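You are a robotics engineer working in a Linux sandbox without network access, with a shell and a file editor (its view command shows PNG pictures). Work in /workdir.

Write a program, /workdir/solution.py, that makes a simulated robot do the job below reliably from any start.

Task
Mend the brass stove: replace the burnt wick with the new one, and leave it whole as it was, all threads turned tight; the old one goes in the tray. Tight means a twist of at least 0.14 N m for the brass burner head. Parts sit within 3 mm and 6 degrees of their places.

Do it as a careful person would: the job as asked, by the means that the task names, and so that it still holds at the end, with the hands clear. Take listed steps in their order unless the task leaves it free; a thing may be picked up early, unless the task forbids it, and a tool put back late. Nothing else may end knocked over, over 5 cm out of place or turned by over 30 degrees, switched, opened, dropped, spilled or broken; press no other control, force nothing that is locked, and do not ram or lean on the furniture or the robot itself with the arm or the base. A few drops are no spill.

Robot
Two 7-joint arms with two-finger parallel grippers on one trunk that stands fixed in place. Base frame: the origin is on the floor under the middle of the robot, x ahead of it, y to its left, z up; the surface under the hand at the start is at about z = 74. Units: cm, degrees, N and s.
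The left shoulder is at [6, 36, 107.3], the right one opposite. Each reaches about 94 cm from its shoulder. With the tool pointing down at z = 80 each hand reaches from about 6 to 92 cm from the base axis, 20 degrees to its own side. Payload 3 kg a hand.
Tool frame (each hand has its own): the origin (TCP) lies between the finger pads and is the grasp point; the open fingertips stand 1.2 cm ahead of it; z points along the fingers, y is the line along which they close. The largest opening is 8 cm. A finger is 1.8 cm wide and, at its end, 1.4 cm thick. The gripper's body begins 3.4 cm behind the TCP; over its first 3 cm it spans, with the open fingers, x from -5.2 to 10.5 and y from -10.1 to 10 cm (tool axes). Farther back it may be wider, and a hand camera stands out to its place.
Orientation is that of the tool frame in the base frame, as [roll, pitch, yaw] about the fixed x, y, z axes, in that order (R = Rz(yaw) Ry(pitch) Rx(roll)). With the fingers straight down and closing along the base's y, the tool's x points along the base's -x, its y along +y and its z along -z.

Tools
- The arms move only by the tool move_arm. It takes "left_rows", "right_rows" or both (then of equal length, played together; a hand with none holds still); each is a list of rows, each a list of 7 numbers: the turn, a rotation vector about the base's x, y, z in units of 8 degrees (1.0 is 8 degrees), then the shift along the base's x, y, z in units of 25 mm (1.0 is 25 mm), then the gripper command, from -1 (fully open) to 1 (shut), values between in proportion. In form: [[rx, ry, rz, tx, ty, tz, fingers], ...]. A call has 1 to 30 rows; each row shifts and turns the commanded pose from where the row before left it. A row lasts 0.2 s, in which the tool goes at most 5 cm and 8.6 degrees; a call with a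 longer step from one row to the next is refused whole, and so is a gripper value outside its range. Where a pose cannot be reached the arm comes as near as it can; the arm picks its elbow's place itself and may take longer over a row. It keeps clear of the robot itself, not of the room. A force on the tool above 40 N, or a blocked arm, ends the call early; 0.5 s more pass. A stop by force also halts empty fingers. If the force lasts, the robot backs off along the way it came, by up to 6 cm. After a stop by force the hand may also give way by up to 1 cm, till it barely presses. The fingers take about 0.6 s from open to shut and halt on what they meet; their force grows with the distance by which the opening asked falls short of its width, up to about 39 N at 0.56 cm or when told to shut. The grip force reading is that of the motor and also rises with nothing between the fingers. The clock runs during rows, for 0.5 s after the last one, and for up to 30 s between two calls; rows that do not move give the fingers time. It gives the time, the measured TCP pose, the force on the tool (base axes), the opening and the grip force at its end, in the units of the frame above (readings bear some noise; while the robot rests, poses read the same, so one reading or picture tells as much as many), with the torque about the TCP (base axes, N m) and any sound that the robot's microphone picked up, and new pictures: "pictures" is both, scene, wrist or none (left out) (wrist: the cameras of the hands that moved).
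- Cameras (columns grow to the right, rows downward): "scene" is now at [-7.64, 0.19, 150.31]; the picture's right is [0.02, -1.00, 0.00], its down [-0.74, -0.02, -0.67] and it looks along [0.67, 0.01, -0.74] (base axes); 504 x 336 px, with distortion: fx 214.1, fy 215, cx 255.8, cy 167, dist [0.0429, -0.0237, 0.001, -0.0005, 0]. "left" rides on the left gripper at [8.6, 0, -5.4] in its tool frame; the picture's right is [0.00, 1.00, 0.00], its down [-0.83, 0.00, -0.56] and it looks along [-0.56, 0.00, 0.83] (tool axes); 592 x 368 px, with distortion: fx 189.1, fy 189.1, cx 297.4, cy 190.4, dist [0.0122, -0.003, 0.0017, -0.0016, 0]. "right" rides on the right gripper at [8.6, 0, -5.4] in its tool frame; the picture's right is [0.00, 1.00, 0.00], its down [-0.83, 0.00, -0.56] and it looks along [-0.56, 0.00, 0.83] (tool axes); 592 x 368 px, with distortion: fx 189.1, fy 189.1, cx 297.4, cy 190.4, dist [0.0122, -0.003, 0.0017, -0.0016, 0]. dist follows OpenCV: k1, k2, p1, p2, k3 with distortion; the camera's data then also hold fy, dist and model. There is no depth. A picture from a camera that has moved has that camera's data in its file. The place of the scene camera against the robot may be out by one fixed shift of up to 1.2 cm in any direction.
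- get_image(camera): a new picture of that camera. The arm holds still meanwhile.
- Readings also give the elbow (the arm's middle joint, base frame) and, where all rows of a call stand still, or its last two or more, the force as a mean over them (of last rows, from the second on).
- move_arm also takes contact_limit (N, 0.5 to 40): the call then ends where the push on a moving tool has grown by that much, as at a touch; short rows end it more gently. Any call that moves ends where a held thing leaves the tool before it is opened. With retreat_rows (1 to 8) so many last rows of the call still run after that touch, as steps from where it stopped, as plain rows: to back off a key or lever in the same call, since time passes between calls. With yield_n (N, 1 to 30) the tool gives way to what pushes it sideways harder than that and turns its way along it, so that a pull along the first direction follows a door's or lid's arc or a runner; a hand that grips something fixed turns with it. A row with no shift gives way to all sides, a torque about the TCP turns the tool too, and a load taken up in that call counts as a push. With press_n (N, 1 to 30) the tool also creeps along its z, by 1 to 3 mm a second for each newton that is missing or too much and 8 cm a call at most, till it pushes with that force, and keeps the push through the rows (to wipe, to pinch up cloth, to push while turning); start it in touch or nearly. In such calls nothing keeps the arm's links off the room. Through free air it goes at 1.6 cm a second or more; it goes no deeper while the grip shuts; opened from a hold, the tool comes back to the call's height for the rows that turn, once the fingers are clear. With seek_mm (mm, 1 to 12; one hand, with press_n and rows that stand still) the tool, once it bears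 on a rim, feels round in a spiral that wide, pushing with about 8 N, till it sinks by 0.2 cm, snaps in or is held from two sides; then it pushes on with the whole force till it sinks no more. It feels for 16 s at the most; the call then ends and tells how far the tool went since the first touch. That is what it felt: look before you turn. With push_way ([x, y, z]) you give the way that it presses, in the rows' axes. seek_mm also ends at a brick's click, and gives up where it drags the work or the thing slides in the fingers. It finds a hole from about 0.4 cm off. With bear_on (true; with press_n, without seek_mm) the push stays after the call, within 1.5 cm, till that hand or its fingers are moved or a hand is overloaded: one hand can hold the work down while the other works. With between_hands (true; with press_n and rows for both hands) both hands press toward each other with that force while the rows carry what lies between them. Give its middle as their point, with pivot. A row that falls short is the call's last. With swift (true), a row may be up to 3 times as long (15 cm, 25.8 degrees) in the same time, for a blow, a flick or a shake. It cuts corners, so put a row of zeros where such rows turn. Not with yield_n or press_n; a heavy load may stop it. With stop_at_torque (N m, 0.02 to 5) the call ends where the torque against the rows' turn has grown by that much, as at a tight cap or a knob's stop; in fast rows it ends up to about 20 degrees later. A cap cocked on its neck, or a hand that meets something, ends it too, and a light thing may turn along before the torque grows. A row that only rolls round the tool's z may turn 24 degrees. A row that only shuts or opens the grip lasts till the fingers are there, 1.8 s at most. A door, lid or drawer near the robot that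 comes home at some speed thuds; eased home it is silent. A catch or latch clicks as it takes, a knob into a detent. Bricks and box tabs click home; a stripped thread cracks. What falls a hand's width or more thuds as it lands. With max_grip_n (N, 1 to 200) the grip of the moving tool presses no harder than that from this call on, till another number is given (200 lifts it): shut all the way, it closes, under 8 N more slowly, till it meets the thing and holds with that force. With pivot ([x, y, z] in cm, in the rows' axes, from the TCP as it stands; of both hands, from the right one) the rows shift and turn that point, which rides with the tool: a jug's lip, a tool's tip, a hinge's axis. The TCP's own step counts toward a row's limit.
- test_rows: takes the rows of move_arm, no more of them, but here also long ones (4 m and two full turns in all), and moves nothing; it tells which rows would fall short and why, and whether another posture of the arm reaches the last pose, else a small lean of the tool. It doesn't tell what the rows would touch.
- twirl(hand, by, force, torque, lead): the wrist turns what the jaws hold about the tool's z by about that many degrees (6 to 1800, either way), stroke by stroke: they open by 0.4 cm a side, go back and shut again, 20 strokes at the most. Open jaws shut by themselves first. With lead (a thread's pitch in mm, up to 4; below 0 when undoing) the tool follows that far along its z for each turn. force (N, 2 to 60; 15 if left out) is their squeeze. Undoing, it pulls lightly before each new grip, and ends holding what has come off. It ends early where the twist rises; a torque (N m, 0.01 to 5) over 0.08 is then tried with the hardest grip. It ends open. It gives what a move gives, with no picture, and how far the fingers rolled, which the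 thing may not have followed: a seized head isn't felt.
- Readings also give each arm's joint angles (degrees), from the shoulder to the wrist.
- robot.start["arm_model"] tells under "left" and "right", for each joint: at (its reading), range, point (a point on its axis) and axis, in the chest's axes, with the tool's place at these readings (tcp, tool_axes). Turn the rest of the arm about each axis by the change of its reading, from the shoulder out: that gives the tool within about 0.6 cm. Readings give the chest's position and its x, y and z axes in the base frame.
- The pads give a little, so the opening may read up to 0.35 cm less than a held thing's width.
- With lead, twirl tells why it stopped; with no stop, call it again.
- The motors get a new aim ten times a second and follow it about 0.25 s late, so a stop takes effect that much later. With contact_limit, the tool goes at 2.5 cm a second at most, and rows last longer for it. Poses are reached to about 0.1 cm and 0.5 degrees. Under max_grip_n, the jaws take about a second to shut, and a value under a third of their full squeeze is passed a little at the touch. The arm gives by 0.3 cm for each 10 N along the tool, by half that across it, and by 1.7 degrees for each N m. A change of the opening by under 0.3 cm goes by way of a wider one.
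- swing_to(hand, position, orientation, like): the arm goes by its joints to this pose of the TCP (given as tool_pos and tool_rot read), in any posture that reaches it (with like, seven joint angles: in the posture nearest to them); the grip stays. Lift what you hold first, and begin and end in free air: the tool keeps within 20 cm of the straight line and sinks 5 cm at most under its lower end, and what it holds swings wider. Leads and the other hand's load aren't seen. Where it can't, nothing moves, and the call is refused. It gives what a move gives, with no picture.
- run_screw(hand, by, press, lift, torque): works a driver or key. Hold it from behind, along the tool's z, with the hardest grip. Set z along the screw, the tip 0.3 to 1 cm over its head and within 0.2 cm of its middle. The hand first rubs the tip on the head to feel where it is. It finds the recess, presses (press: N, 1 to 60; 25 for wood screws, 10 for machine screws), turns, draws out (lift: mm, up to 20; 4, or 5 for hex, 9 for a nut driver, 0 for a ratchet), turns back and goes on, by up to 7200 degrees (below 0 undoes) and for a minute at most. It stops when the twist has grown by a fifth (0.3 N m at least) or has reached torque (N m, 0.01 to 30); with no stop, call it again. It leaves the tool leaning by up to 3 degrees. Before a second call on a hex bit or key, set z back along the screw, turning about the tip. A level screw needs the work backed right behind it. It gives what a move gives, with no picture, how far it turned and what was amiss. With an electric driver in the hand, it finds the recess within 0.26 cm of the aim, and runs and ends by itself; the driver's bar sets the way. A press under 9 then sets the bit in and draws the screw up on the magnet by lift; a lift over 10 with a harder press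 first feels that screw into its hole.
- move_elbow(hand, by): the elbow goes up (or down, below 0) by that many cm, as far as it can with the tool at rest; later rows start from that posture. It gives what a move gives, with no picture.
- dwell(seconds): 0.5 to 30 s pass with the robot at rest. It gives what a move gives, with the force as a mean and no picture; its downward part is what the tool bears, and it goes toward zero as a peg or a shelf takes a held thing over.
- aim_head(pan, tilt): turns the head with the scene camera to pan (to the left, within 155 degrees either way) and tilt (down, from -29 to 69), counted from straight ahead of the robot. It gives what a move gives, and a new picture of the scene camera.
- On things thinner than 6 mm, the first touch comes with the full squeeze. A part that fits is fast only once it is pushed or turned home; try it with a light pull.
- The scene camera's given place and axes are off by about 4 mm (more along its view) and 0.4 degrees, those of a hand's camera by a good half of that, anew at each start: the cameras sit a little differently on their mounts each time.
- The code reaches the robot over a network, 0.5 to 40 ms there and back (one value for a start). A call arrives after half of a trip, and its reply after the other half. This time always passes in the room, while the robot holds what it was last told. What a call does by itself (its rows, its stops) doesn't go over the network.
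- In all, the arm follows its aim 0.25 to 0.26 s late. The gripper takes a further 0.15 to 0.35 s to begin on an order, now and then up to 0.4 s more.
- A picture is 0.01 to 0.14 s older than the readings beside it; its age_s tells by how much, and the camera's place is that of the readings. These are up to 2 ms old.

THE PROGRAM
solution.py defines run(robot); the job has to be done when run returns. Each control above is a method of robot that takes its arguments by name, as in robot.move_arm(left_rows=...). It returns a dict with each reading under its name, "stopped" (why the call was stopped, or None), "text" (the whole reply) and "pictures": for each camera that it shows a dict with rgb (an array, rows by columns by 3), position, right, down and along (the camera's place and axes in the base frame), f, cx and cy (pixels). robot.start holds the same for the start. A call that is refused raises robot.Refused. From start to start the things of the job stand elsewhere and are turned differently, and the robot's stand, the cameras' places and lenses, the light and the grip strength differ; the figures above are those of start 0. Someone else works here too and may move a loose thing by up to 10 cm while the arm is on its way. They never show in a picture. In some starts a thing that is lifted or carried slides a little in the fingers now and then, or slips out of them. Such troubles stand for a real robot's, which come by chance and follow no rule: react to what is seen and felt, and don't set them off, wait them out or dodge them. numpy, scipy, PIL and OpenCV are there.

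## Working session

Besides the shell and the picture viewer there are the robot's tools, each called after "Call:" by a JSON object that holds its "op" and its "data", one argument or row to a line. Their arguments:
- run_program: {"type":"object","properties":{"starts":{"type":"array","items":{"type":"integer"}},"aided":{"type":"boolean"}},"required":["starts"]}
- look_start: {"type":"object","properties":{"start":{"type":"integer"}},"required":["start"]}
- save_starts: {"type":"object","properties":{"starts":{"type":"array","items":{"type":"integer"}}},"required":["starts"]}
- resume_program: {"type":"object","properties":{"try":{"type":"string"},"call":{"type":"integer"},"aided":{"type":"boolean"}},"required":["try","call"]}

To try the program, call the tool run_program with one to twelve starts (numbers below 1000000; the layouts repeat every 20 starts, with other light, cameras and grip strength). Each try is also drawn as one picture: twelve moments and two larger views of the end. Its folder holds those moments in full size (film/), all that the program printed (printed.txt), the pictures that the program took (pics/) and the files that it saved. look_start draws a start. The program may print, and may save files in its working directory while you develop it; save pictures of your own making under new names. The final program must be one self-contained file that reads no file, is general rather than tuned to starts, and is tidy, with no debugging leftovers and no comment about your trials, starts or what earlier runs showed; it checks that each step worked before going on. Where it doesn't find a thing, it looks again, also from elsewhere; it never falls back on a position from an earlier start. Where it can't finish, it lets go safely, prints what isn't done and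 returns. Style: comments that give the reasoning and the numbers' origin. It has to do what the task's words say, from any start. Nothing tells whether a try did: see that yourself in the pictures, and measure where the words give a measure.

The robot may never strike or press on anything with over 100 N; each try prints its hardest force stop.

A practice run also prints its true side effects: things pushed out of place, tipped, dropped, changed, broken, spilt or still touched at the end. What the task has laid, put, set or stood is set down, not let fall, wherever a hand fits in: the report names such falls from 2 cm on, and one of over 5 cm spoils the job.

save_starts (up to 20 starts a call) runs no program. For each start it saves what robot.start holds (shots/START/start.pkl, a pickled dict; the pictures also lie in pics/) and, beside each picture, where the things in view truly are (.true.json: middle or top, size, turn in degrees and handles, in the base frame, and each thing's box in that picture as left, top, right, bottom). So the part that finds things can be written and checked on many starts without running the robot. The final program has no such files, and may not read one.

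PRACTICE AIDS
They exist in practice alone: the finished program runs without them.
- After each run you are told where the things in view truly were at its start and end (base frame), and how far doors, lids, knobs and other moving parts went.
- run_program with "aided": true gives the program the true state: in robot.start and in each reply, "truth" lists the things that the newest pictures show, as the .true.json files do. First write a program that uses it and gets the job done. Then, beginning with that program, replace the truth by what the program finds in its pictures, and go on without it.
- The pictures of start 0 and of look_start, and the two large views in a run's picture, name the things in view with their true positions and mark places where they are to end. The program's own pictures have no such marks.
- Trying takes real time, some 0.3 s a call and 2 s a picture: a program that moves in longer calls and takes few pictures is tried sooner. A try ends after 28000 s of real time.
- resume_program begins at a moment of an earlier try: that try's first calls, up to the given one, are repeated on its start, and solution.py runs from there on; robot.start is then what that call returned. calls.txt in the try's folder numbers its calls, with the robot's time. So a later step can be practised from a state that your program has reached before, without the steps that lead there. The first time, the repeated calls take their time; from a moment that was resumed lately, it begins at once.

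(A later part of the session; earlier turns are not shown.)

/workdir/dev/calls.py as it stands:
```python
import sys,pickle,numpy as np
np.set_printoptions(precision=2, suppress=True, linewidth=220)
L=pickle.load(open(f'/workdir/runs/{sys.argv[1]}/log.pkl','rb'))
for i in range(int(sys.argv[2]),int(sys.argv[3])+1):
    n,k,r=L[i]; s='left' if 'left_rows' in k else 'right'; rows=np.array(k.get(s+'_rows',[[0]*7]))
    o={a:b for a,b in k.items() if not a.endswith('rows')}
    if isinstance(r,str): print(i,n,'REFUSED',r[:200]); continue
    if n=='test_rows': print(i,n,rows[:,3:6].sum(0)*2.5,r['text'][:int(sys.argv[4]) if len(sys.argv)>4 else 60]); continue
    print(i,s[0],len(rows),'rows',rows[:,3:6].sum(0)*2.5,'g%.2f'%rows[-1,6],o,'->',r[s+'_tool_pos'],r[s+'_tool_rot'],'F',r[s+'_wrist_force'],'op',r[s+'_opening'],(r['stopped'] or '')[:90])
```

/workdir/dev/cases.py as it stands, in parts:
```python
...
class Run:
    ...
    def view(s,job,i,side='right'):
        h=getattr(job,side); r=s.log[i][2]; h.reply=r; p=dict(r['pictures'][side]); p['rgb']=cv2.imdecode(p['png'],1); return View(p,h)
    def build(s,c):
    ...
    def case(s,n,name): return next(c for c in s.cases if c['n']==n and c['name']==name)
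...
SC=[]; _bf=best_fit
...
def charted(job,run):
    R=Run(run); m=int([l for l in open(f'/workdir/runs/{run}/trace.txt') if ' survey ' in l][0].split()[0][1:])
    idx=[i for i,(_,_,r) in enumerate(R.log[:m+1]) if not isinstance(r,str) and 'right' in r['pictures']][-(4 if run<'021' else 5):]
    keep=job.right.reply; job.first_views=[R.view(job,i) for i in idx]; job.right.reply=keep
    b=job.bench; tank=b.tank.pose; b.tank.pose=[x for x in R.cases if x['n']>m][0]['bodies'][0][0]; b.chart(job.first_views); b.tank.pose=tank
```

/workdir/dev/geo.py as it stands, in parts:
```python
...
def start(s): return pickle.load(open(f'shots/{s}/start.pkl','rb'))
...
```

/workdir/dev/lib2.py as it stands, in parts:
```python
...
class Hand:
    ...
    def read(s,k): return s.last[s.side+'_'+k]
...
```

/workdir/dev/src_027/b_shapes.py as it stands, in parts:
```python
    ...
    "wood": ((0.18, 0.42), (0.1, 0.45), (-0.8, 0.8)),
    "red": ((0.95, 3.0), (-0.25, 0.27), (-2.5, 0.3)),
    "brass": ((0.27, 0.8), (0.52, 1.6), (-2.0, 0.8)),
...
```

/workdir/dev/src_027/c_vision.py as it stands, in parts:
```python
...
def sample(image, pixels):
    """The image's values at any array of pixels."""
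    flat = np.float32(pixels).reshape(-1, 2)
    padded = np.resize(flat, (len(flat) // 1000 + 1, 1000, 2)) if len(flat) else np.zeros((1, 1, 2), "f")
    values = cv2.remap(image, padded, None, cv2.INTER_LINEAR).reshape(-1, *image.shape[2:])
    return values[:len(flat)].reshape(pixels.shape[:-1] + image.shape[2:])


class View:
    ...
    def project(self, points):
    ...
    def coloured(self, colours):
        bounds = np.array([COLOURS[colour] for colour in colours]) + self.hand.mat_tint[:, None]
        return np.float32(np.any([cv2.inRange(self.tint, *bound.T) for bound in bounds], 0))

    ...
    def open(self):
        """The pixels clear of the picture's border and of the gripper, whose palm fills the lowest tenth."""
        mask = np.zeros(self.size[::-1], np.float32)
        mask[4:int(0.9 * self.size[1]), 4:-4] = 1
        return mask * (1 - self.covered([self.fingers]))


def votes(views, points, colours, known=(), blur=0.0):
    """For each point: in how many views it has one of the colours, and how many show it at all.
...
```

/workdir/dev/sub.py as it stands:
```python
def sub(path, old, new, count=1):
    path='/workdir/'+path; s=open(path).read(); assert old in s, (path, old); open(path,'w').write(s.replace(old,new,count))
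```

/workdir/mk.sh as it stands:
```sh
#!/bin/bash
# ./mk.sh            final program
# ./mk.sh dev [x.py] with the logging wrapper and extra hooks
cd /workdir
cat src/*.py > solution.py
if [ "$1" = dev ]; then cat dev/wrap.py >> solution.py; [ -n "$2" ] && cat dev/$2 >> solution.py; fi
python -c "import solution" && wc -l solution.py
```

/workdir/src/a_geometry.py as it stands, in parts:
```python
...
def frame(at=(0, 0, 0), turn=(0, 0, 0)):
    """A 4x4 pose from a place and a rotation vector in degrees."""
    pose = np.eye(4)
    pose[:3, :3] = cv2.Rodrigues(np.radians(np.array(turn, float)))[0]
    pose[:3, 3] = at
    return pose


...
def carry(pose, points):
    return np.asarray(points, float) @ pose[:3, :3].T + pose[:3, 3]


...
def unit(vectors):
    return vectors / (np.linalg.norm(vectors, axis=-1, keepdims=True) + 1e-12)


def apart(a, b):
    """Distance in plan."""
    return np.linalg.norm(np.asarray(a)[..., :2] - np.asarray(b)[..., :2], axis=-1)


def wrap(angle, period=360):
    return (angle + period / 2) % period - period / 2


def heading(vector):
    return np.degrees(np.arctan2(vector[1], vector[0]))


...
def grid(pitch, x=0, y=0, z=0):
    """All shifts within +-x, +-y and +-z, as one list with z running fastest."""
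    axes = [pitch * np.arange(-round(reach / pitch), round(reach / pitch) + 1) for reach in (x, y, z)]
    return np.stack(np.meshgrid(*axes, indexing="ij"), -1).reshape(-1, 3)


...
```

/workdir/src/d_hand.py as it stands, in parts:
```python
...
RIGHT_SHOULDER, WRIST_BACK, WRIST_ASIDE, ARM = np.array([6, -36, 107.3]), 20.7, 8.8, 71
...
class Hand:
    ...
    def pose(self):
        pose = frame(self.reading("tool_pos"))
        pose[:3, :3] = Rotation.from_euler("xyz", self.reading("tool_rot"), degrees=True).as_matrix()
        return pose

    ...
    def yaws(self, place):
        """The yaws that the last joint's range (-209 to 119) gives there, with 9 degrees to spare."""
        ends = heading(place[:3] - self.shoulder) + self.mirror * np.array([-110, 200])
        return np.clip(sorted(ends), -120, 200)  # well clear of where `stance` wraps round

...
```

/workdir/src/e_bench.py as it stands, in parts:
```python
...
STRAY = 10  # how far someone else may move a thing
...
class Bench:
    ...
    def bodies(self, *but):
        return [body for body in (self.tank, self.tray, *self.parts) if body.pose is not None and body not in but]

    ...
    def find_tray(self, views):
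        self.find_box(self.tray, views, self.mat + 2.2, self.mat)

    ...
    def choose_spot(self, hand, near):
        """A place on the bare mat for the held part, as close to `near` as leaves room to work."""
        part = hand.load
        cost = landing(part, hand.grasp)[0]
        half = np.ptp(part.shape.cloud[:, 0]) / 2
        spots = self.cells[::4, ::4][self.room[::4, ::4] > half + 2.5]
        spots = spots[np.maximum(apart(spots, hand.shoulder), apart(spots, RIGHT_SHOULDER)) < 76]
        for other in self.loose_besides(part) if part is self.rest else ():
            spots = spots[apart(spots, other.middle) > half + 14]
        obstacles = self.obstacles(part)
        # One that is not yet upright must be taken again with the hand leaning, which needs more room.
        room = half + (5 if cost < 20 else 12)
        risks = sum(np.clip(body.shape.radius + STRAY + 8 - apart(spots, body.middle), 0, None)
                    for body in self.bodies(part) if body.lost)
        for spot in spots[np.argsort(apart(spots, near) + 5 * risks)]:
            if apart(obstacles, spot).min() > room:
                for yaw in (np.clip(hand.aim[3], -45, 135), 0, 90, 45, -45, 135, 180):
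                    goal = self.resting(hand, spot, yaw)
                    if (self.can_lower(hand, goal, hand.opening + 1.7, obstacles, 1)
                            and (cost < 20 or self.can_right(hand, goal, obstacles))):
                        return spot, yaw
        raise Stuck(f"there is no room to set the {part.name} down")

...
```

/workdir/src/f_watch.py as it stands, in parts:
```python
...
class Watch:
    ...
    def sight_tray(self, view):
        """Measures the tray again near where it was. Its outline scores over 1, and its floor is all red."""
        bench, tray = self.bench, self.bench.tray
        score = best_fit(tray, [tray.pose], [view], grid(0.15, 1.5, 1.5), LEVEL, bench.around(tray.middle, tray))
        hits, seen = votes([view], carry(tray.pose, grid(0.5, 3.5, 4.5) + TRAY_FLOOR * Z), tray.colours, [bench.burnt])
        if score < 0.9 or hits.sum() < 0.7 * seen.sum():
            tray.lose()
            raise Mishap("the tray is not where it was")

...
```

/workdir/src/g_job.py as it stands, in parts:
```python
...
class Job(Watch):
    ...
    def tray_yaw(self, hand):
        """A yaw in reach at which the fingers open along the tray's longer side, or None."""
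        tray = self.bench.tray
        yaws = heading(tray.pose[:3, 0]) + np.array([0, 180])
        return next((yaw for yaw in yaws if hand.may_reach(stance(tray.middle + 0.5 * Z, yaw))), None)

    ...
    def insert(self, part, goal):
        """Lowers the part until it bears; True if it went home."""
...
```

```bash
cd /workdir; grep -A16 "BELIEF tray" runs/029_start49/trace.txt | cut -c1-230; python dev/calls.py 029_start49 205 237 | cut -c1-170 | grep -v "every row" | head -40
```

```text
#201 t487 BELIEF tray shifted [-1.34  3.66  0.  ]
#218 t514 calibrate [66.06 -1.64 75.21] yaw 2.4 ERR [-0.07 -0.07] 0.4 mount [ 0.02  0.24 -0.31] [-0.21  0.08 -0.03] [] 2.4s
#218 t514 sight_stove [66.06 -1.65 75.21] yaw 2.4 ERR [-0.07 -0.08] 0.4 [1.26] 5.5s
#220 t526 sight_stove [66.07 -1.64 75.21] yaw 2.4 ERR [-0.06 -0.07] 0.4 [1.21] 0.4s
#220 t526 sight burnt wick [66.09 -1.62 82.61] ERR [-0.01 -0.02  0.01] tilt 0.0/0 [1.72] 0.2s
#223 t531 grip burnt wick at [66.06 -1.67 83.83  0.1   0.1  -0.  ] F[0.  0.7 0.5] T[0.   0.   0.02] op 3.71 [1.21, 1.72] 0.6s
#225 t536 sight_tray [] RAISED Mishap the tray is not where it was [0.72]
#225 t536 discard ['burnt wick'] RAISED Mishap the tray is not where it was [1.21, 1.72, 0.72]
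#231 t544 discard ['burnt wick'] RAISED Stuck there is no room to set the burnt wick down []
206 l 9 rows [ 8.01  0.   -9.6 ] g-1.00 {'pictures': 'wrist'} -> [63.97, -1.52, 98.04] [-179.8, 0.0, -180.0] F [0.0, -0.3, 0.9] op 8.01 
208 l 14 rows [1.72 2.05 0.  ] g-1.00 {'pictures': 'wrist'} -> [65.86, 0.52, 98.04] [-179.9, -0.1, 100.1] F [-0.4, 0.3, -0.4] op 8.01 
210 l 7 rows [ 1.07 -0.09  0.  ] g-1.00 {'pictures': 'wrist'} -> [66.95, 0.5, 98.05] [180.0, -0.2, 70.1] F [0.3, -0.6, -0.5] op 8.01 
212 l 7 rows [-1.73 -4.77  4.64] g-1.00 {'pictures': 'wrist'} -> [65.14, -4.34, 102.68] [179.7, -30.1, 70.1] F [-0.4, -0.3, 0.8] op 8.01 
214 l 7 rows [-0.6   0.99 -4.99] g-1.00 {'pictures': 'wrist'} -> [64.61, -3.25, 97.68] [-179.8, -30.0, 99.8] F [0.6, 0.2, -0.5] op 8.01 
216 l 14 rows [0.36 4.56 0.  ] g-1.00 {'pictures': 'wrist'} -> [64.97, 1.29, 97.75] [179.8, -30.2, -179.7] F [0.3, 0.1, -0.4] op 8.01 
218 l 10 rows [-9.27 -2.74  1.06] g-1.00 {'pictures': 'wrist'} -> [55.66, -1.42, 98.79] [-180.0, 24.8, -179.8] F [0.0, -0.9, -0.1] op 8.01 
220 l 10 rows [ 10.52  -0.09 -10.53] g-0.35 {'pictures': 'wrist'} -> [66.24, -1.59, 88.08] [179.9, 0.1, -179.9] F [-0.1, 0.2, 0.0] op 5.42 
221 l 3 rows [-0.15 -0.03 -4.37] g-0.35 {'contact_limit': 5, 'pictures': 'none'} -> [66.06, -1.67, 83.8] [179.9, 0.1, -179.9] F [1.1, 0.3, 0.3] op 5.42 
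222 l 1 rows [0. 0. 0.] g1.00 {'max_grip_n': 20, 'pictures': 'none'} -> [66.05, -1.67, 83.82] [179.9, 0.0, -179.9] F [0.1, 0.3, 0.1] op 3.71 
223 l 1 rows [0. 0. 0.] g1.00 {'pictures': 'none'} -> [66.06, -1.67, 83.83] [179.9, 0.0, -179.9] F [0.0, 0.7, 0.5] op 3.71 
224 l 4 rows [0.  0.  2.4] g1.00 {'pictures': 'none'} -> [66.05, -1.66, 86.15] [179.9, 0.0, -179.9] F [-0.1, 0.1, -0.2] op 3.71 
225 l 15 rows [-3.93 28.43 -5.88] g1.00 {'pictures': 'wrist'} -> [62.23, 26.86, 80.38] [-179.9, -0.2, -179.6] F [0.4, 0.0, -0.6] op 3.71 
227 l 9 rows [-2.34 -0.96 12.33] g1.00 {'pictures': 'wrist'} -> [59.75, 25.72, 92.81] [179.9, -10.0, 179.9] F [-0.5, -0.2, -0.6] op 3.71 
229 l 12 rows [2.16 3.08 0.  ] g1.00 {'pictures': 'wrist'} -> [61.89, 28.83, 92.66] [-179.9, -10.0, 110.2] F [0.6, 0.1, 0.2] op 3.71 
231 l 9 rows [2.24 0.   0.  ] g1.00 {'pictures': 'wrist'} -> [64.16, 28.93, 92.69] [-180.0, -10.1, 70.2] F [-0.2, 0.6, -0.9] op 3.71 
232 l 30 rows [ 0.    0.   -4.78] g1.00 {'contact_limit': 3, 'pictures': 'none'} -> [64.19, 28.89, 87.84] [-179.9, -10.1, 69.7] F [0.4, 0.3, 0.3] op 3.71 
233 l 30 rows [ 0.    0.   -4.78] g1.00 {'contact_limit': 3, 'pictures': 'none'} -> [64.16, 28.87, 83.04] [-179.9, -10.1, 69.7] F [-0.5, -0.2, 0.1] op 3.71 
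234 l 30 rows [ 0.    0.   -4.78] g1.00 {'contact_limit': 3, 'pictures': 'none'} -> [64.23, 28.9, 78.56] [180.0, -10.1, 69.8] F [-0.5, 0.7, -0.3] op 3.71 stopped in row 3
235 l 1 rows [0. 0. 0.] g-0.35 {'pictures': 'none'} -> [64.23, 28.9, 78.55] [180.0, -10.1, 69.8] F [-0.3, 0.5, 0.7] op 5.41 
236 l 3 rows [-0.27 -0.74  4.43] g-0.35 {'pictures': 'none'} -> [63.91, 28.11, 82.97] [-179.9, -10.1, 69.8] F [-0.4, -0.5, -0.3] op 5.41 
237 l 18 rows [-21.96  17.84  29.02] g-0.35 {'pictures': 'none'} -> [42.06, 45.98, 112.04] [180.0, 0.0, -179.9] F [-1.0, -0.3, -0.4] op 5.41 
```

```bash
cd /workdir; cat > /tmp/t2.py <<'EOF'
exec(open('/workdir/dev/cases.py').read())
run='029_start49'; R=Run(run); c=R.case(225,'sight_tray'); job,_=R.build(c); b=job.bench; old=b.tray.pose.copy()
charted(job,run); b.tray.pose=old; b.tray.lost=True
idx=[i for i,(_,_,r) in enumerate(R.log) if not isinstance(r,str) and 'left' in r['pictures']][-3:]
V=[R.view(job,i,'left') for i in idx]
try: b.find_tray(V); print(b.tray.middle, heading(b.tray.pose[:3,0]), job.tray_yaw(job.left), job.left.yaws(b.tray.middle))
except Mishap as e: print(e)
cells=b.cells.reshape(-1,3)+2.2*Z
hits,seen=votes(V,cells,('red',),[b.tank]); m=np.uint8(hits>np.maximum(0.5,0.45*seen)).reshape(b.cells.shape[:2])
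ims=[np.uint8(v.rgb) for v in V]; red=[cv2.cvtColor(np.uint8(255*v.coloured(('red',))*v.open),cv2.COLOR_GRAY2RGB) for v in V]
top=np.hstack([cv2.resize(i,(444,276)) for i in ims]); mid=np.hstack([cv2.resize(i,(444,276)) for i in red])
cv2.imwrite('/workdir/view/t2.png',np.vstack([top,mid])[...,::-1])
EOF
OMP_NUM_THREADS=1 python /tmp/t2.py
```

```text
no red thing of the right size is in view
```

View /workdir/view/t2.png

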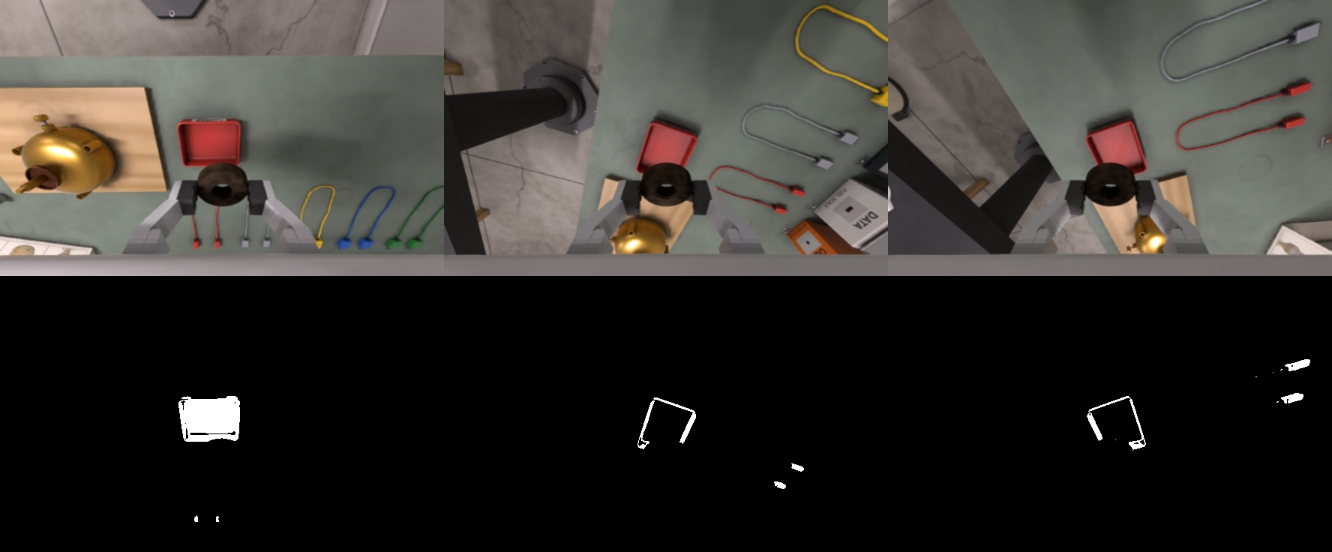

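```bash
cd /workdir; cat > /tmp/t3.py <<'EOF'
exec(open('/workdir/dev/cases.py').read())
import glob,os
rows=[]
for d in sorted(glob.glob('/workdir/runs/02[35-9]*')):
    run=d.split('/')[-1]; R=Run(run)
    cs=[c for c in R.cases if c['name']=='sight_tray']
    if not cs: continue
    job,_=R.build(cs[-1]); b=job.bench
    t=next(t for t in R.log[-1][2].get('truth',[])+R.start['truth'] if 'scrap tray' in t['name'] or t['name']=='tray')
    t=[x for _,_,r in R.log if not isinstance(r,str) for x in (r.get('truth') or []) if x['name']=='tray'][0]
    P=frame((*t['centre'][:2],74),(t['yaw']+90)*Z); pts=carry(P,grid(0.5,3,4)+0.4*Z); pts=pts[apart(pts,P[:3,3])>2.8]
    out=[]
    for i,(_,_,r) in enumerate(R.log):
        if isinstance(r,str): continue
        for side in ('left','right'):
            if side in r['pictures'] and getattr(job,side).mat_tint is not None and i>0 and np.linalg.norm(np.array(r[side+'_tool_pos'])-P[:3,3])<45:
                v=R.view(job,i,side); 
                if unit(v.eye-P[:3,3])[2]<0.75: continue
                px=v.project(pts); ok=sample(v.open,px)>0.9
                if ok.mean()<0.7: continue
                tt=sample(v.tint,px[ok])-v.hand.mat_tint; out.append([*np.median(tt,0),np.percentile(tt[:,0],25),sample(v.coloured(('red',)),px[ok]).mean()])
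    o=np.array(out); print(run,len(o),'RG %.2f..%.2f GB %.2f..%.2f G %.2f..%.2f'%(o[:,0].min(),o[:,0].max(),o[:,1].min(),o[:,1].max(),o[:,2].min(),o[:,2].max()),'share',np.sort(o[:,4])[:4].round(2),'RG',np.sort(o[:,0])[:3].round(2))
EOF
OMP_NUM_THREADS=1 python /tmp/t3.py
```

```text
023_start20 11 RG 1.19..1.29 GB -0.01..0.03 G -1.58..-1.17 share [0.95 0.97 1.   1.  ] RG [1.19 1.2  1.22]
023_start22 47 RG 0.85..1.31 GB -0.06..0.05 G -1.69..-0.63 share [0.07 0.08 0.1  0.13] RG [0.85 0.86 0.86]
023_start23 39 RG 0.88..1.37 GB -0.07..0.07 G -1.55..-0.49 share [0.04 0.07 0.08 0.11] RG [0.88 0.88 0.88]
023_start24 9 RG 1.20..1.36 GB -0.02..0.03 G -1.53..-1.09 share [0.83 0.99 0.99 1.  ] RG [1.2  1.21 1.27]
023_start25 3 RG 1.19..1.27 GB -0.00..0.02 G -1.11..-0.90 share [0.98 0.99 1.  ] RG [1.19 1.23 1.27]
025_start27 12 RG 1.19..1.42 GB -0.01..0.03 G -1.77..-0.90 share [0.87 0.94 0.94 0.98] RG [1.19 1.22 1.27]
025_start29 14 RG 1.21..1.33 GB 0.00..0.05 G -1.55..-1.04 share [0.86 1.   1.   1.  ] RG [1.21 1.22 1.23]
025_start30 10 RG 1.18..1.32 GB -0.01..0.04 G -1.35..-1.03 share [0.83 0.99 1.   1.  ] RG [1.18 1.19 1.2 ]
025_start31 10 RG 1.18..1.30 GB 0.00..0.05 G -1.54..-0.99 share [0.83 1.   1.   1.  ] RG [1.18 1.2  1.23]
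025_start32 11 RG 1.19..1.29 GB 0.01..0.04 G -1.80..-1.15 share [0.87 0.98 0.98 1.  ] RG [1.19 1.2  1.2 ]
025_start45 8 RG 1.15..1.33 GB -0.02..0.04 G -1.19..-0.84 share [0.91 0.93 0.93 0.98] RG [1.15 1.21 1.21]
026_start33 12 RG 1.23..1.33 GB -0.00..0.04 G -1.79..-1.21 share [0.86 0.96 0.99 1.  ] RG [1.23 1.25 1.28]
026_start34 12 RG 1.10..1.30 GB -0.01..0.04 G -1.55..-1.06 share [0.71 0.76 0.79 0.79] RG [1.1  1.16 1.17]
026_start35 13 RG 1.15..1.31 GB -0.01..0.03 G -1.69..-1.00 share [0.83 0.97 0.99 0.99] RG [1.15 1.16 1.18]
026_start36 15 RG 1.20..1.32 GB -0.00..0.05 G -1.65..-1.07 share [0.85 0.95 0.99 1.  ] RG [1.2  1.2  1.22]
026_start37 11 RG 1.24..1.32 GB 0.01..0.05 G -1.63..-1.07 share [0.86 1.   1.   1.  ] RG [1.24 1.24 1.25]
026_start38 8 RG 1.22..1.35 GB -0.01..0.04 G -1.82..-1.18 share [0.85 1.   1.   1.  ] RG [1.22 1.25 1.26]
026_start39 23 RG 1.21..1.30 GB 0.02..0.06 G -1.38..-1.03 share [0.85 0.95 1.   1.  ] RG [1.21 1.21 1.22]
026_start40 15 RG 1.20..1.31 GB -0.01..0.03 G -1.49..-1.04 share [0.86 0.97 0.99 1.  ] RG [1.2  1.23 1.23]
027_start41 7 RG 1.24..1.43 GB 0.00..0.03 G -1.93..-1.10 share [0.87 0.96 0.99 1.  ] RG [1.24 1.27 1.29]
027_start42 20 RG 1.23..1.35 GB 0.00..0.05 G -1.69..-1.07 share [0.97 0.99 1.   1.  ] RG [1.23 1.23 1.24]
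027_start43 17 RG 1.18..1.31 GB -0.00..0.04 G -1.65..-1.08 share [0.87 0.97 1.   1.  ] RG [1.18 1.19 1.21]
027_start44 8 RG 1.20..1.35 GB -0.01..0.03 G -1.64..-1.09 share [0.86 0.97 0.98 1.  ] RG [1.2  1.21 1.26]
027_start46 13 RG 1.18..1.31 GB -0.01..0.04 G -1.51..-1.24 share [0.85 0.98 1.   1.  ] RG [1.18 1.18 1.19]
027_start47 17 RG 1.20..1.40 GB -0.00..0.04 G -1.88..-1.12 share [0.87 0.93 0.96 0.98] RG [1.2  1.2  1.21]
027_start48 11 RG 1.18..1.31 GB -0.01..0.04 G -1.52..-1.02 share [0.83 0.96 0.99 1.  ] RG [1.18 1.23 1.25]
027_start59 12 RG 1.20..1.32 GB -0.01..0.04 G -1.37..-0.98 share [0.85 1.   1.   1.  ] RG [1.2  1.21 1.22]
028_start49 15 RG 1.19..1.31 GB 0.00..0.04 G -1.59..-1.08 share [0.88 0.93 1.   1.  ] RG [1.19 1.2  1.21]
028_start50 11 RG 0.99..1.27 GB -0.04..0.04 G -1.30..-0.59 share [0.64 0.96 0.97 1.  ] RG [0.99 1.16 1.21]
028_start51 22 RG 1.14..1.29 GB -0.02..0.03 G -1.36..-1.06 share [0.99 1.   1.   1.  ] RG [1.14 1.15 1.15]
028_start52 18 RG 1.09..1.31 GB -0.02..0.05 G -1.42..-1.01 share [0.95 0.97 0.97 0.97] RG [1.09 1.09 1.1 ]
028_start53 20 RG 1.20..1.33 GB -0.00..0.05 G -1.78..-1.14 share [0.83 0.89 0.9  0.91] RG [1.2  1.25 1.26]
029_start49 15 RG 0.69..1.31 GB -0.07..0.04 G -1.57..-0.38 share [0.   0.   0.79 1.  ] RG [0.69 0.77 1.08]
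029_start50 17 RG 0.31..1.28 GB -0.01..0.10 G -1.38..-1.02 share [0.29 0.91 0.91 0.92] RG [0.31 1.17 1.17]
029_start51 22 RG 1.09..1.29 GB -0.02..0.03 G -1.50..-1.00 share [0.93 0.94 1.   1.  ] RG [1.09 1.12 1.21]
029_start52 20 RG 0.36..1.30 GB 0.01..0.11 G -1.50..-1.06 share [0.38 0.93 0.95 0.99] RG [0.36 1.19 1.2 ]
029_start54 27 RG 1.05..1.31 GB -0.04..0.03 G -1.57..-0.86 share [0.93 0.93 0.99 1.  ] RG [1.05 1.1  1.15]
029_start55 26 RG 1.07..1.38 GB 0.00..0.06 G -1.78..-1.03 share [0.7  0.95 0.96 0.97] RG [1.07 1.17 1.21]
```

```bash
cd /workdir; cat > /tmp/e2.py <<'EOF'
import sys; sys.path.insert(0,'/workdir/dev')
from sub import sub
sub('src/b_shapes.py','"red": ((0.95, 3.0), (-0.25, 0.27), (-2.5, 0.3)),','"red": ((0.55, 3.0), (-0.25, 0.27), (-2.5, 0.5)),')
sub('src/e_bench.py','''        spots = spots[np.maximum(apart(spots, hand.shoulder), apart(spots, RIGHT_SHOULDER)) < 76]
''','''        spots = spots[apart(spots, hand.shoulder) < 76]
''')
sub('src/e_bench.py','''        risks = sum(np.clip(body.shape.radius + STRAY + 8 - apart(spots, body.middle), 0, None)
                    for body in self.bodies(part) if body.lost)
        for spot in spots[np.argsort(apart(spots, near) + 5 * risks)]:
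''','''        # Better where the right hand, which does the fitting, reaches it, and away from what may have moved.
        costs = apart(spots, near) + 100 * (apart(spots, RIGHT_SHOULDER) > 76) * (part is not self.burnt)
        for body in self.bodies(part):
            costs += 5 * body.lost * np.clip(body.shape.radius + STRAY + 8 - apart(spots, body.middle), 0, None)
        for spot in spots[np.argsort(costs)]:
''')
EOF
python /tmp/e2.py; ./mk.sh dev x8.py; OMP_NUM_THREADS=1 python /tmp/t2.py
cat > /tmp/t4.py <<'EOF'
exec(open('/workdir/dev/cases.py').read())
import glob,os,sys
for d in sorted(glob.glob('/workdir/runs/02[135-9]*'))[int(sys.argv[1])::2]:
    run=d.split('/')[-1]; R=Run(run)
    job,_=R.build(R.cases[2]); b=job.bench
    t=[x for _,_,r in R.log if not isinstance(r,str) for x in (r.get('truth') or []) if x['name']=='tray'][0]
    try: charted(job,run); o='err %.2f %.1f'%(apart(b.tray.middle,t['centre']),wrap(heading(b.tray.pose[:3,0])-t['yaw']-90,180))
    except Mishap as e: o=str(e)
    out=[]
    for c in [c for c in R.cases if c['name']=='sight_tray'][:3]:
        job,(view,)=R.build(c); SC.clear()
        try: job.sight_tray(view); r='ok'
        except Mishap: r='NO'
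        tt=next((x for x in c['truth'].values() if x['name']=='tray' or 'scrap' in x['name']),t)
        out.append('%s %s e%.1f'%(r,SC[-1],apart(job.bench.tray.middle,tt['centre'])))
    print(run[:3]+run[9:],o,'|',', '.join(out))
EOF
(OMP_NUM_THREADS=1 python /tmp/t4.py 0 > /tmp/o0 &  OMP_NUM_THREADS=1 python /tmp/t4.py 1 > /tmp/o1; wait); sort /tmp/o0 /tmp/o1
```

```text
1939 solution.py
[63.43 23.63 75.31] 0.5514002182689061 0.5514002182689061 [-120.     97.84]
02113 err 0.41 -0.2 | ok 1.06 e0.2, ok 1.75 e0.1
02114 err 0.14 0.3 | ok 1.23 e0.2, ok 1.73 e0.2
02115 err 0.25 0.8 | ok 1.31 e0.1, ok 1.7 e0.1
02116 err 0.11 -0.4 | ok 1.22 e0.2, ok 1.66 e0.1
02117 err 0.24 0.9 | ok 1.23 e0.1
02118 err 0.43 0.4 | ok 1.23 e0.1, ok 1.69 e0.1
02119 err 0.20 -1.1 | ok 1.32 e0.2, ok 1.7 e0.2
02126 err 0.12 -0.1 | ok 1.18 e0.2, ok 1.71 e0.2
02128 err 0.27 -0.7 | ok 1.29 e0.1, ok 1.75 e0.2
02320 err 0.18 -0.0 | ok 1.1 e0.2, ok 1.73 e0.1
02321 err 0.28 0.8 | 
02322 err 0.09 0.6 | ok 1.15 e0.0
02323 err 0.31 0.5 | ok 1.25 e0.2
02324 err 0.17 0.4 | ok 1.19 e0.1, ok 1.69 e0.2
02325 err 0.15 -0.5 | ok 1.09 e0.2
02527 err 0.35 0.1 | ok 1.17 e0.2, ok 1.68 e0.1
02529 err 0.17 0.7 | ok 1.24 e0.2, ok 1.67 e0.1
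02530 err 0.20 -0.2 | ok 1.21 e0.2, ok 1.68 e0.2
02531 err 0.24 -0.3 | ok 1.18 e0.1, ok 1.68 e0.2
02532 err 0.35 -0.1 | ok 1.18 e0.1, ok 1.78 e0.2
02545 err 0.23 -0.2 | ok 1.28 e0.2, ok 1.65 e0.2
02633 err 0.26 -0.4 | ok 1.1 e0.2, ok 1.76 e0.1
02634 err 0.18 0.1 | ok 1.75 e0.2
02635 err 0.15 -0.7 | ok 1.33 e0.1, ok 1.72 e0.1
02636 err 0.19 -0.6 | ok 1.24 e0.2, ok 1.72 e0.1
02637 err 0.17 -0.1 | ok 1.16 e0.2, ok 1.74 e0.1
02638 err 0.21 2.0 | ok 1.16 e0.1, ok 1.68 e0.2
02639 err 0.16 -0.9 | ok 1.35 e0.2
02640 err 0.16 -0.1 | ok 1.19 e0.1, ok 1.7 e0.1
02741 err 0.27 0.1 | ok 1.16 e0.1, ok 1.72 e0.1
02742 err 0.14 0.3 | ok 1.19 e0.2, ok 1.76 e0.2
02743 err 0.27 1.0 | ok 1.35 e0.2, ok 1.75 e0.1
02744 err 0.20 0.6 | ok 1.08 e0.1, ok 1.62 e0.2
02746 err 0.10 0.4 | ok 1.22 e0.2, ok 1.67 e0.2
02747 err 0.37 -0.8 | ok 1.18 e0.1, ok 1.75 e0.1
02748 err 0.30 -0.1 | ok 1.25 e0.1, ok 1.73 e0.2
02759 err 0.17 -1.3 | ok 1.3 e0.2, ok 1.7 e0.2
02849 err 0.21 -0.8 | NO 0.33 e5.8, ok 1.19 e0.2
02850 err 0.09 -0.5 | NO 0.66 e8.6
02851 err 0.25 -0.5 | NO 0.31 e4.1, NO 0.29 e3.8, NO 0.35 e3.9
02852 err 0.28 0.1 | NO 0.33 e3.0, NO 0.44 e4.1, NO 0.34 e3.0
02853 err 0.33 0.6 | NO 0.64 e8.8, ok 1.4 e0.1, ok 1.69 e0.1
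02949 err 0.16 0.4 | NO 0.74 e2.6
02950 err 0.11 -0.6 | NO 0.11 e10.6, ok 1.18 e0.2, ok 1.67 e0.2
02951 err 0.34 -0.7 | NO 0.08 e1.6, ok 1.12 e0.2, ok 1.71 e0.1
02952 err 0.32 0.1 | NO 0.25 e8.5, ok 1.02 e0.2, ok 1.72 e0.1
02954 err 0.18 0.1 | NO 0.41 e3.7, ok 1.19 e0.1, ok 1.74 e0.2
02955 err 0.17 1.3 | NO 0.49 e6.8, ok 1.32 e0.1, ok 1.67 e0.1
```

```bash
cd /workdir; sed -i 's/if score < 0.9 or hits.sum() < 0.7/if score < 0.8 or hits.sum() < 0.7/' src/f_watch.py; ./mk.sh dev x5.py
```

```text
1927 solution.py
```

Call:
{"op": "run_program", "data": {
  "starts": [39,56,57,58,60,61,62,63],
  "aided": true
}}

```text
start 39: the program ran to its end; ended at 900 s after 455 calls; force stops 0; side effects: none; picture: runs/030_start39/film.png
truly, at the start (base frame, cm): new wick middle [67.7, -14.0, 75.8], turned -11.0 degrees; drilled outer cap middle [65.5, -2.0, 87.9], turned -90.0 degrees; three legged pot rest middle [65.6, -2.0, 84.6], turned -90.0 degrees; brass burner head middle [65.5, -2.0, 86.2], turned -90.0 degrees; burnt wick middle [65.5, -2.0, 82.6], turned -90.0 degrees; scrap tray top [60.7, 24.2, 74.4], turned -83.0 degrees; tray middle [60.7, 24.2, 75.3], turned -83.0 degrees; brass stove tank middle [64.7, -2.0, 80.1], turned -90.0 degrees; brass stove project board middle [64.5, -4.0, 75.0], turned -90.0 degrees
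truly, at the end (base frame, cm): new wick middle [65.9, -1.9, 82.6], turned -91.0 degrees; small inner cap middle [77.8, -47.9, 75.1], turned 129.0 degrees; drilled outer cap middle [75.6, -26.4, 75.4], turned 90.0 degrees; three legged pot rest middle [62.0, -34.4, 81.0], turned 88.0 degrees; brass burner head middle [66.0, -1.9, 86.2], turned 80.0 degrees; burnt wick middle [60.4, 24.2, 75.0], turned -83.0 degrees; scrap tray top [60.7, 24.2, 74.4], turned -83.0 degrees
(injected: pot rest)
Trying to take off the pot rest: it slipped out of the fingers
(injected: inner cap)
Trying to take off the inner cap: it slipped out of the fingers
Trying to put on the inner cap: the inner cap is not where it was
Stopped, as 12 tries to put on the inner cap failed. Not done: the pot rest is not on the stove; the outer cap is not on the stove; the inner cap is not on the stove.
time 900.3 calls 455

start 56: the program ran to its end; ended at 881 s after 372 calls; force stops 0; side effects: none; picture: runs/030_start56/film.png
truly, at the start (base frame, cm): new wick middle [48.8, -18.9, 75.8], turned 99.0 degrees; drilled outer cap middle [60.5, -2.0, 87.9], turned -90.0 degrees; three legged pot rest middle [60.6, -2.0, 84.6], turned -90.0 degrees; brass burner head middle [60.5, -2.0, 86.2], turned -90.0 degrees; burnt wick middle [60.5, -2.0, 82.6], turned -90.0 degrees; scrap tray top [60.9, 23.3, 74.4], turned -85.0 degrees; tray middle [60.9, 23.3, 75.3], turned -85.0 degrees; red lead middle [78.4, 21.0, 74.3]; grey lead middle [78.4, 35.0, 74.2]; brass stove tank middle [59.7, -2.0, 80.1], turned -90.0 degrees; brass stove leaflet middle [94.2, -17.9, 87.3], turned -88.0 degrees; brass stove project board middle [59.5, -4.0, 75.0], turned -90.0 degrees
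truly, at the end (base frame, cm): new wick middle [60.8, -1.3, 82.6], turned 101.0 degrees; drilled outer cap middle [60.8, -1.3, 87.9], turned -152.0 degrees; three legged pot rest middle [60.8, -1.4, 84.6], turned 153.0 degrees; brass burner head middle [60.8, -1.4, 86.2], turned 59.0 degrees; burnt wick middle [60.7, 23.4, 75.0], turned -85.0 degrees; scrap tray top [60.9, 23.3, 74.4], turned -85.0 degrees
(injected: pot rest)
Trying to take off the pot rest: it slipped out of the fingers
(injected: inner cap)
Trying to put on the inner cap: it slipped out of the fingers
The wick is replaced, the stove is whole and tight, and the old wick is in the tray.
time 881.5 calls 372

start 57: the program ran to its end; ended at 384 s after 135 calls; force stops 0; side effects: ps rest on the floor; picture: runs/030_start57/film.png
truly, at the start (base frame, cm): new wick middle [47.2, -33.1, 74.6], turned -1.0 degrees; drilled outer cap middle [55.5, -7.0, 87.9], turned -90.0 degrees; three legged pot rest middle [55.6, -7.0, 84.6], turned -90.0 degrees; brass burner head middle [55.5, -7.0, 86.2], turned -90.0 degrees; burnt wick middle [55.5, -7.0, 82.6], turned -90.0 degrees; scrap tray top [54.8, 19.2, 74.4], turned -102.0 degrees; tray middle [54.8, 19.2, 75.3], turned -102.0 degrees; brass stove tank middle [54.7, -7.0, 80.1], turned -90.0 degrees; brass stove project board middle [54.5, -9.0, 75.0], turned -90.0 degrees; red lead middle [73.4, 16.0, 74.3]; grey lead middle [73.4, 30.0, 74.2]
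truly, at the end (base frame, cm): new wick middle [47.2, -33.1, 74.6], turned -1.0 degrees; drilled outer cap middle [55.5, -7.0, 87.9], turned -90.0 degrees; three legged pot rest middle [-18.2, -46.6, 5.2], turned -70.0 degrees; brass burner head middle [55.5, -7.0, 86.2], turned -90.0 degrees; burnt wick middle [55.5, -7.0, 82.6], turned -90.0 degrees; scrap tray top [54.8, 19.2, 74.4], turned -102.0 degrees
(injected: pot rest)
Trying to take off the pot rest: it slipped out of the fingers
Stopped, as the pot rest is not to be found within reach. Not done: the pot rest is not on the stove; the new wick is not on the stove; the burnt wick is not in the tray.
time 384.1 calls 135

start 58: the program ran to its end; ended at 908 s after 410 calls; force stops 0; side effects: none; picture: runs/030_start58/film.png
truly, at the start (base frame, cm): new wick middle [46.3, -29.0, 74.6], turned -49.0 degrees; drilled outer cap middle [55.5, -7.0, 87.9], turned -90.0 degrees; three legged pot rest middle [55.6, -7.0, 84.6], turned -90.0 degrees; brass burner head middle [55.5, -7.0, 86.2], turned -90.0 degrees; burnt wick middle [55.5, -7.0, 82.6], turned -90.0 degrees; scrap tray top [48.0, 21.1, 74.4], turned -94.0 degrees; red lead middle [73.4, 16.0, 74.3]; brass stove tank middle [54.7, -7.0, 80.1], turned -90.0 degrees; tray middle [48.0, 21.1, 75.3], turned -94.0 degrees; brass stove project board middle [54.5, -9.0, 75.0], turned -90.0 degrees; grey lead middle [73.4, 30.0, 74.2]; red plug middle [85.2, 19.0, 74.6], turned -90.0 degrees; red plug middle [85.2, 13.0, 74.6], turned -90.0 degrees; grey plug middle [85.1, 27.0, 74.5], turned -90.0 degrees; grey plug middle [85.1, 33.0, 74.5], turned -90.0 degrees
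truly, at the end (base frame, cm): new wick middle [55.8, -6.9, 82.6], turned -107.0 degrees; drilled outer cap middle [55.9, -6.9, 87.9], turned -90.0 degrees; three legged pot rest middle [55.9, -6.8, 84.6], turned -87.0 degrees; brass burner head middle [55.9, -6.8, 86.2], turned -15.0 degrees; burnt wick middle [47.7, 20.8, 75.0], turned -92.0 degrees; scrap tray top [48.0, 21.1, 74.4], turned -94.0 degrees
(injected: inner cap)
Trying to take off the inner cap: it slipped out of the fingers
Trying to put on the burner head: the burner head is not where it was
Trying to put on the inner cap: it has shifted too far in the fingers
(injected: inner cap)
Trying to put on the inner cap: it slipped out of the fingers
The wick is replaced, the stove is whole and tight, and the old wick is in the tray.
time 908.5 calls 410

start 60: the program ran to its end; ended at 818 s after 379 calls; force stops 0; side effects: none; picture: runs/030_start60/film.png
truly, at the start (base frame, cm): new wick middle [48.9, -31.2, 75.5], turned 170.0 degrees; drilled outer cap middle [60.5, -12.0, 87.9], turned -90.0 degrees; three legged pot rest middle [60.6, -12.0, 84.6], turned -90.0 degrees; brass burner head middle [60.5, -12.0, 86.2], turned -90.0 degrees; burnt wick middle [60.5, -12.0, 82.6], turned -90.0 degrees; scrap tray top [59.0, 16.2, 74.4], turned -61.0 degrees; tray middle [59.0, 16.2, 75.3], turned -61.0 degrees; brass stove tank middle [59.7, -12.0, 80.1], turned -90.0 degrees; brass stove project board middle [59.5, -14.0, 75.0], turned -90.0 degrees; brass stove leaflet middle [92.4, -36.5, 87.3], turned -84.0 degrees
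truly, at the end (base frame, cm): new wick middle [61.1, -12.0, 82.6], turned -111.0 degrees; drilled outer cap middle [61.1, -11.9, 87.9], turned -90.0 degrees; three legged pot rest middle [61.1, -11.9, 84.6], turned -84.0 degrees; brass burner head middle [61.1, -11.9, 86.2], turned -13.0 degrees; burnt wick middle [59.2, 16.2, 75.0], turned -133.0 degrees; scrap tray top [59.1, 16.2, 74.4], turned -61.0 degrees
(injected: pot rest)
Trying to take off the pot rest: it slipped out of the fingers
(injected: burnt wick)
Trying to discard the burnt wick: it slipped out of the fingers
Trying to discard the burnt wick: the fingers closed to 4.3 cm where 3.8 was expected
The wick is replaced, the stove is whole and tight, and the old wick is in the tray.
time 817.9 calls 379

start 61: the program ran to its end; ended at 917 s after 456 calls; force stops 0; side effects: none; picture: runs/030_start61/film.png
truly, at the start (base frame, cm): new wick middle [49.0, -32.3, 75.3], turned -60.0 degrees; drilled outer cap middle [55.5, -12.0, 87.9], turned -90.0 degrees; three legged pot rest middle [55.6, -12.0, 84.6], turned -90.0 degrees; brass burner head middle [55.5, -12.0, 86.2], turned -90.0 degrees; burnt wick middle [55.5, -12.0, 82.6], turned -90.0 degrees; scrap tray top [50.2, 16.7, 74.4], turned -110.0 degrees; brass stove tank middle [54.7, -12.0, 80.1], turned -90.0 degrees; tray middle [50.2, 16.7, 75.3], turned -110.0 degrees; brass stove project board middle [54.5, -14.0, 75.0], turned -90.0 degrees
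truly, at the end (base frame, cm): new wick middle [56.1, -11.4, 82.6], turned -172.0 degrees; small inner cap middle [69.6, -46.0, 75.1], turned -91.0 degrees; drilled outer cap middle [57.5, -36.1, 75.4], turned -90.0 degrees; three legged pot rest middle [57.6, -64.0, 81.0], turned -90.0 degrees; brass burner head middle [56.2, -11.3, 86.2], turned -31.0 degrees; burnt wick middle [50.0, 16.8, 75.0], turned 162.0 degrees; scrap tray top [50.2, 16.7, 74.4], turned -110.0 degrees
(injected: inner cap)
Trying to take off the inner cap: it slipped out of the fingers
(injected: burnt wick)
Trying to discard the burnt wick: it slipped out of the fingers
Trying to put on the inner cap: it slipped out of the fingers
Trying to put on the inner cap: it slipped out of the fingers
Trying to put on the inner cap: out of reach
Trying to put on the inner cap: out of reach
Stopped, as 12 tries to put on the inner cap failed. Not done: the pot rest is not on the stove; the outer cap is not on the stove; the inner cap is not on the stove.
time 916.9 calls 456

start 62: the program ran to its end; ended at 829 s after 375 calls; force stops 0; side effects: none; picture: runs/030_start62/film.png
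truly, at the start (base frame, cm): new wick middle [62.3, -18.6, 75.8], turned -56.0 degrees; drilled outer cap middle [65.5, -2.0, 87.9], turned -90.0 degrees; three legged pot rest middle [65.6, -2.0, 84.6], turned -90.0 degrees; brass burner head middle [65.5, -2.0, 86.2], turned -90.0 degrees; burnt wick middle [65.5, -2.0, 82.6], turned -90.0 degrees; scrap tray top [64.7, 21.0, 74.4], turned -100.0 degrees; brass stove tank middle [64.7, -2.0, 80.1], turned -90.0 degrees; brass stove project board middle [64.5, -4.0, 75.0], turned -90.0 degrees; tray middle [64.7, 21.0, 75.3], turned -100.0 degrees
truly, at the end (base frame, cm): new wick middle [66.2, -1.9, 82.6], turned -56.0 degrees; drilled outer cap middle [66.1, -1.8, 87.9], turned -105.0 degrees; three legged pot rest middle [66.2, -1.9, 84.6], turned -85.0 degrees; brass burner head middle [66.2, -1.9, 86.2], turned 45.0 degrees; burnt wick middle [64.5, 21.0, 75.0], turned 166.0 degrees; scrap tray top [64.7, 21.1, 74.4], turned -100.0 degrees
(injected: pot rest)
Trying to take off the pot rest: it slipped out of the fingers
(injected: burnt wick)
Trying to discard the burnt wick: it slipped out of the fingers
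The wick is replaced, the stove is whole and tight, and the old wick is in the tray.
time 829.3 calls 375

start 63: the program ran to its end; ended at 747 s after 332 calls; force stops 0; side effects: none; picture: runs/030_start63/film.png
truly, at the start (base frame, cm): new wick middle [66.4, -18.1, 75.8], turned -152.0 degrees; drilled outer cap middle [65.5, -7.0, 87.9], turned -90.0 degrees; three legged pot rest middle [65.6, -7.0, 84.6], turned -90.0 degrees; brass burner head middle [65.5, -7.0, 86.2], turned -90.0 degrees; burnt wick middle [65.5, -7.0, 82.6], turned -90.0 degrees; scrap tray top [64.1, 20.1, 74.4], turned -107.0 degrees; brass stove tank middle [64.7, -7.0, 80.1], turned -90.0 degrees; brass stove project board middle [64.5, -9.0, 75.0], turned -90.0 degrees; tray middle [64.1, 20.1, 75.3], turned -107.0 degrees; red lead middle [83.4, 16.0, 74.3]
truly, at the end (base frame, cm): new wick middle [66.4, -6.6, 82.6], turned 121.0 degrees; drilled outer cap middle [66.4, -6.6, 87.9], turned -135.0 degrees; three legged pot rest middle [66.4, -6.6, 84.6], turned -84.0 degrees; brass burner head middle [66.3, -6.6, 86.2], turned -28.0 degrees; burnt wick middle [64.0, 20.2, 75.0], turned -103.0 degrees; scrap tray top [64.1, 20.1, 74.4], turned -107.0 degrees
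(injected: outer cap)
Trying to take off the outer cap: it slipped out of the fingers
(injected: outer cap)
Trying to take off the outer cap: it slipped out of the fingers
The wick is replaced, the stove is whole and tight, and the old wick is in the tray.
time 746.8 calls 332
```

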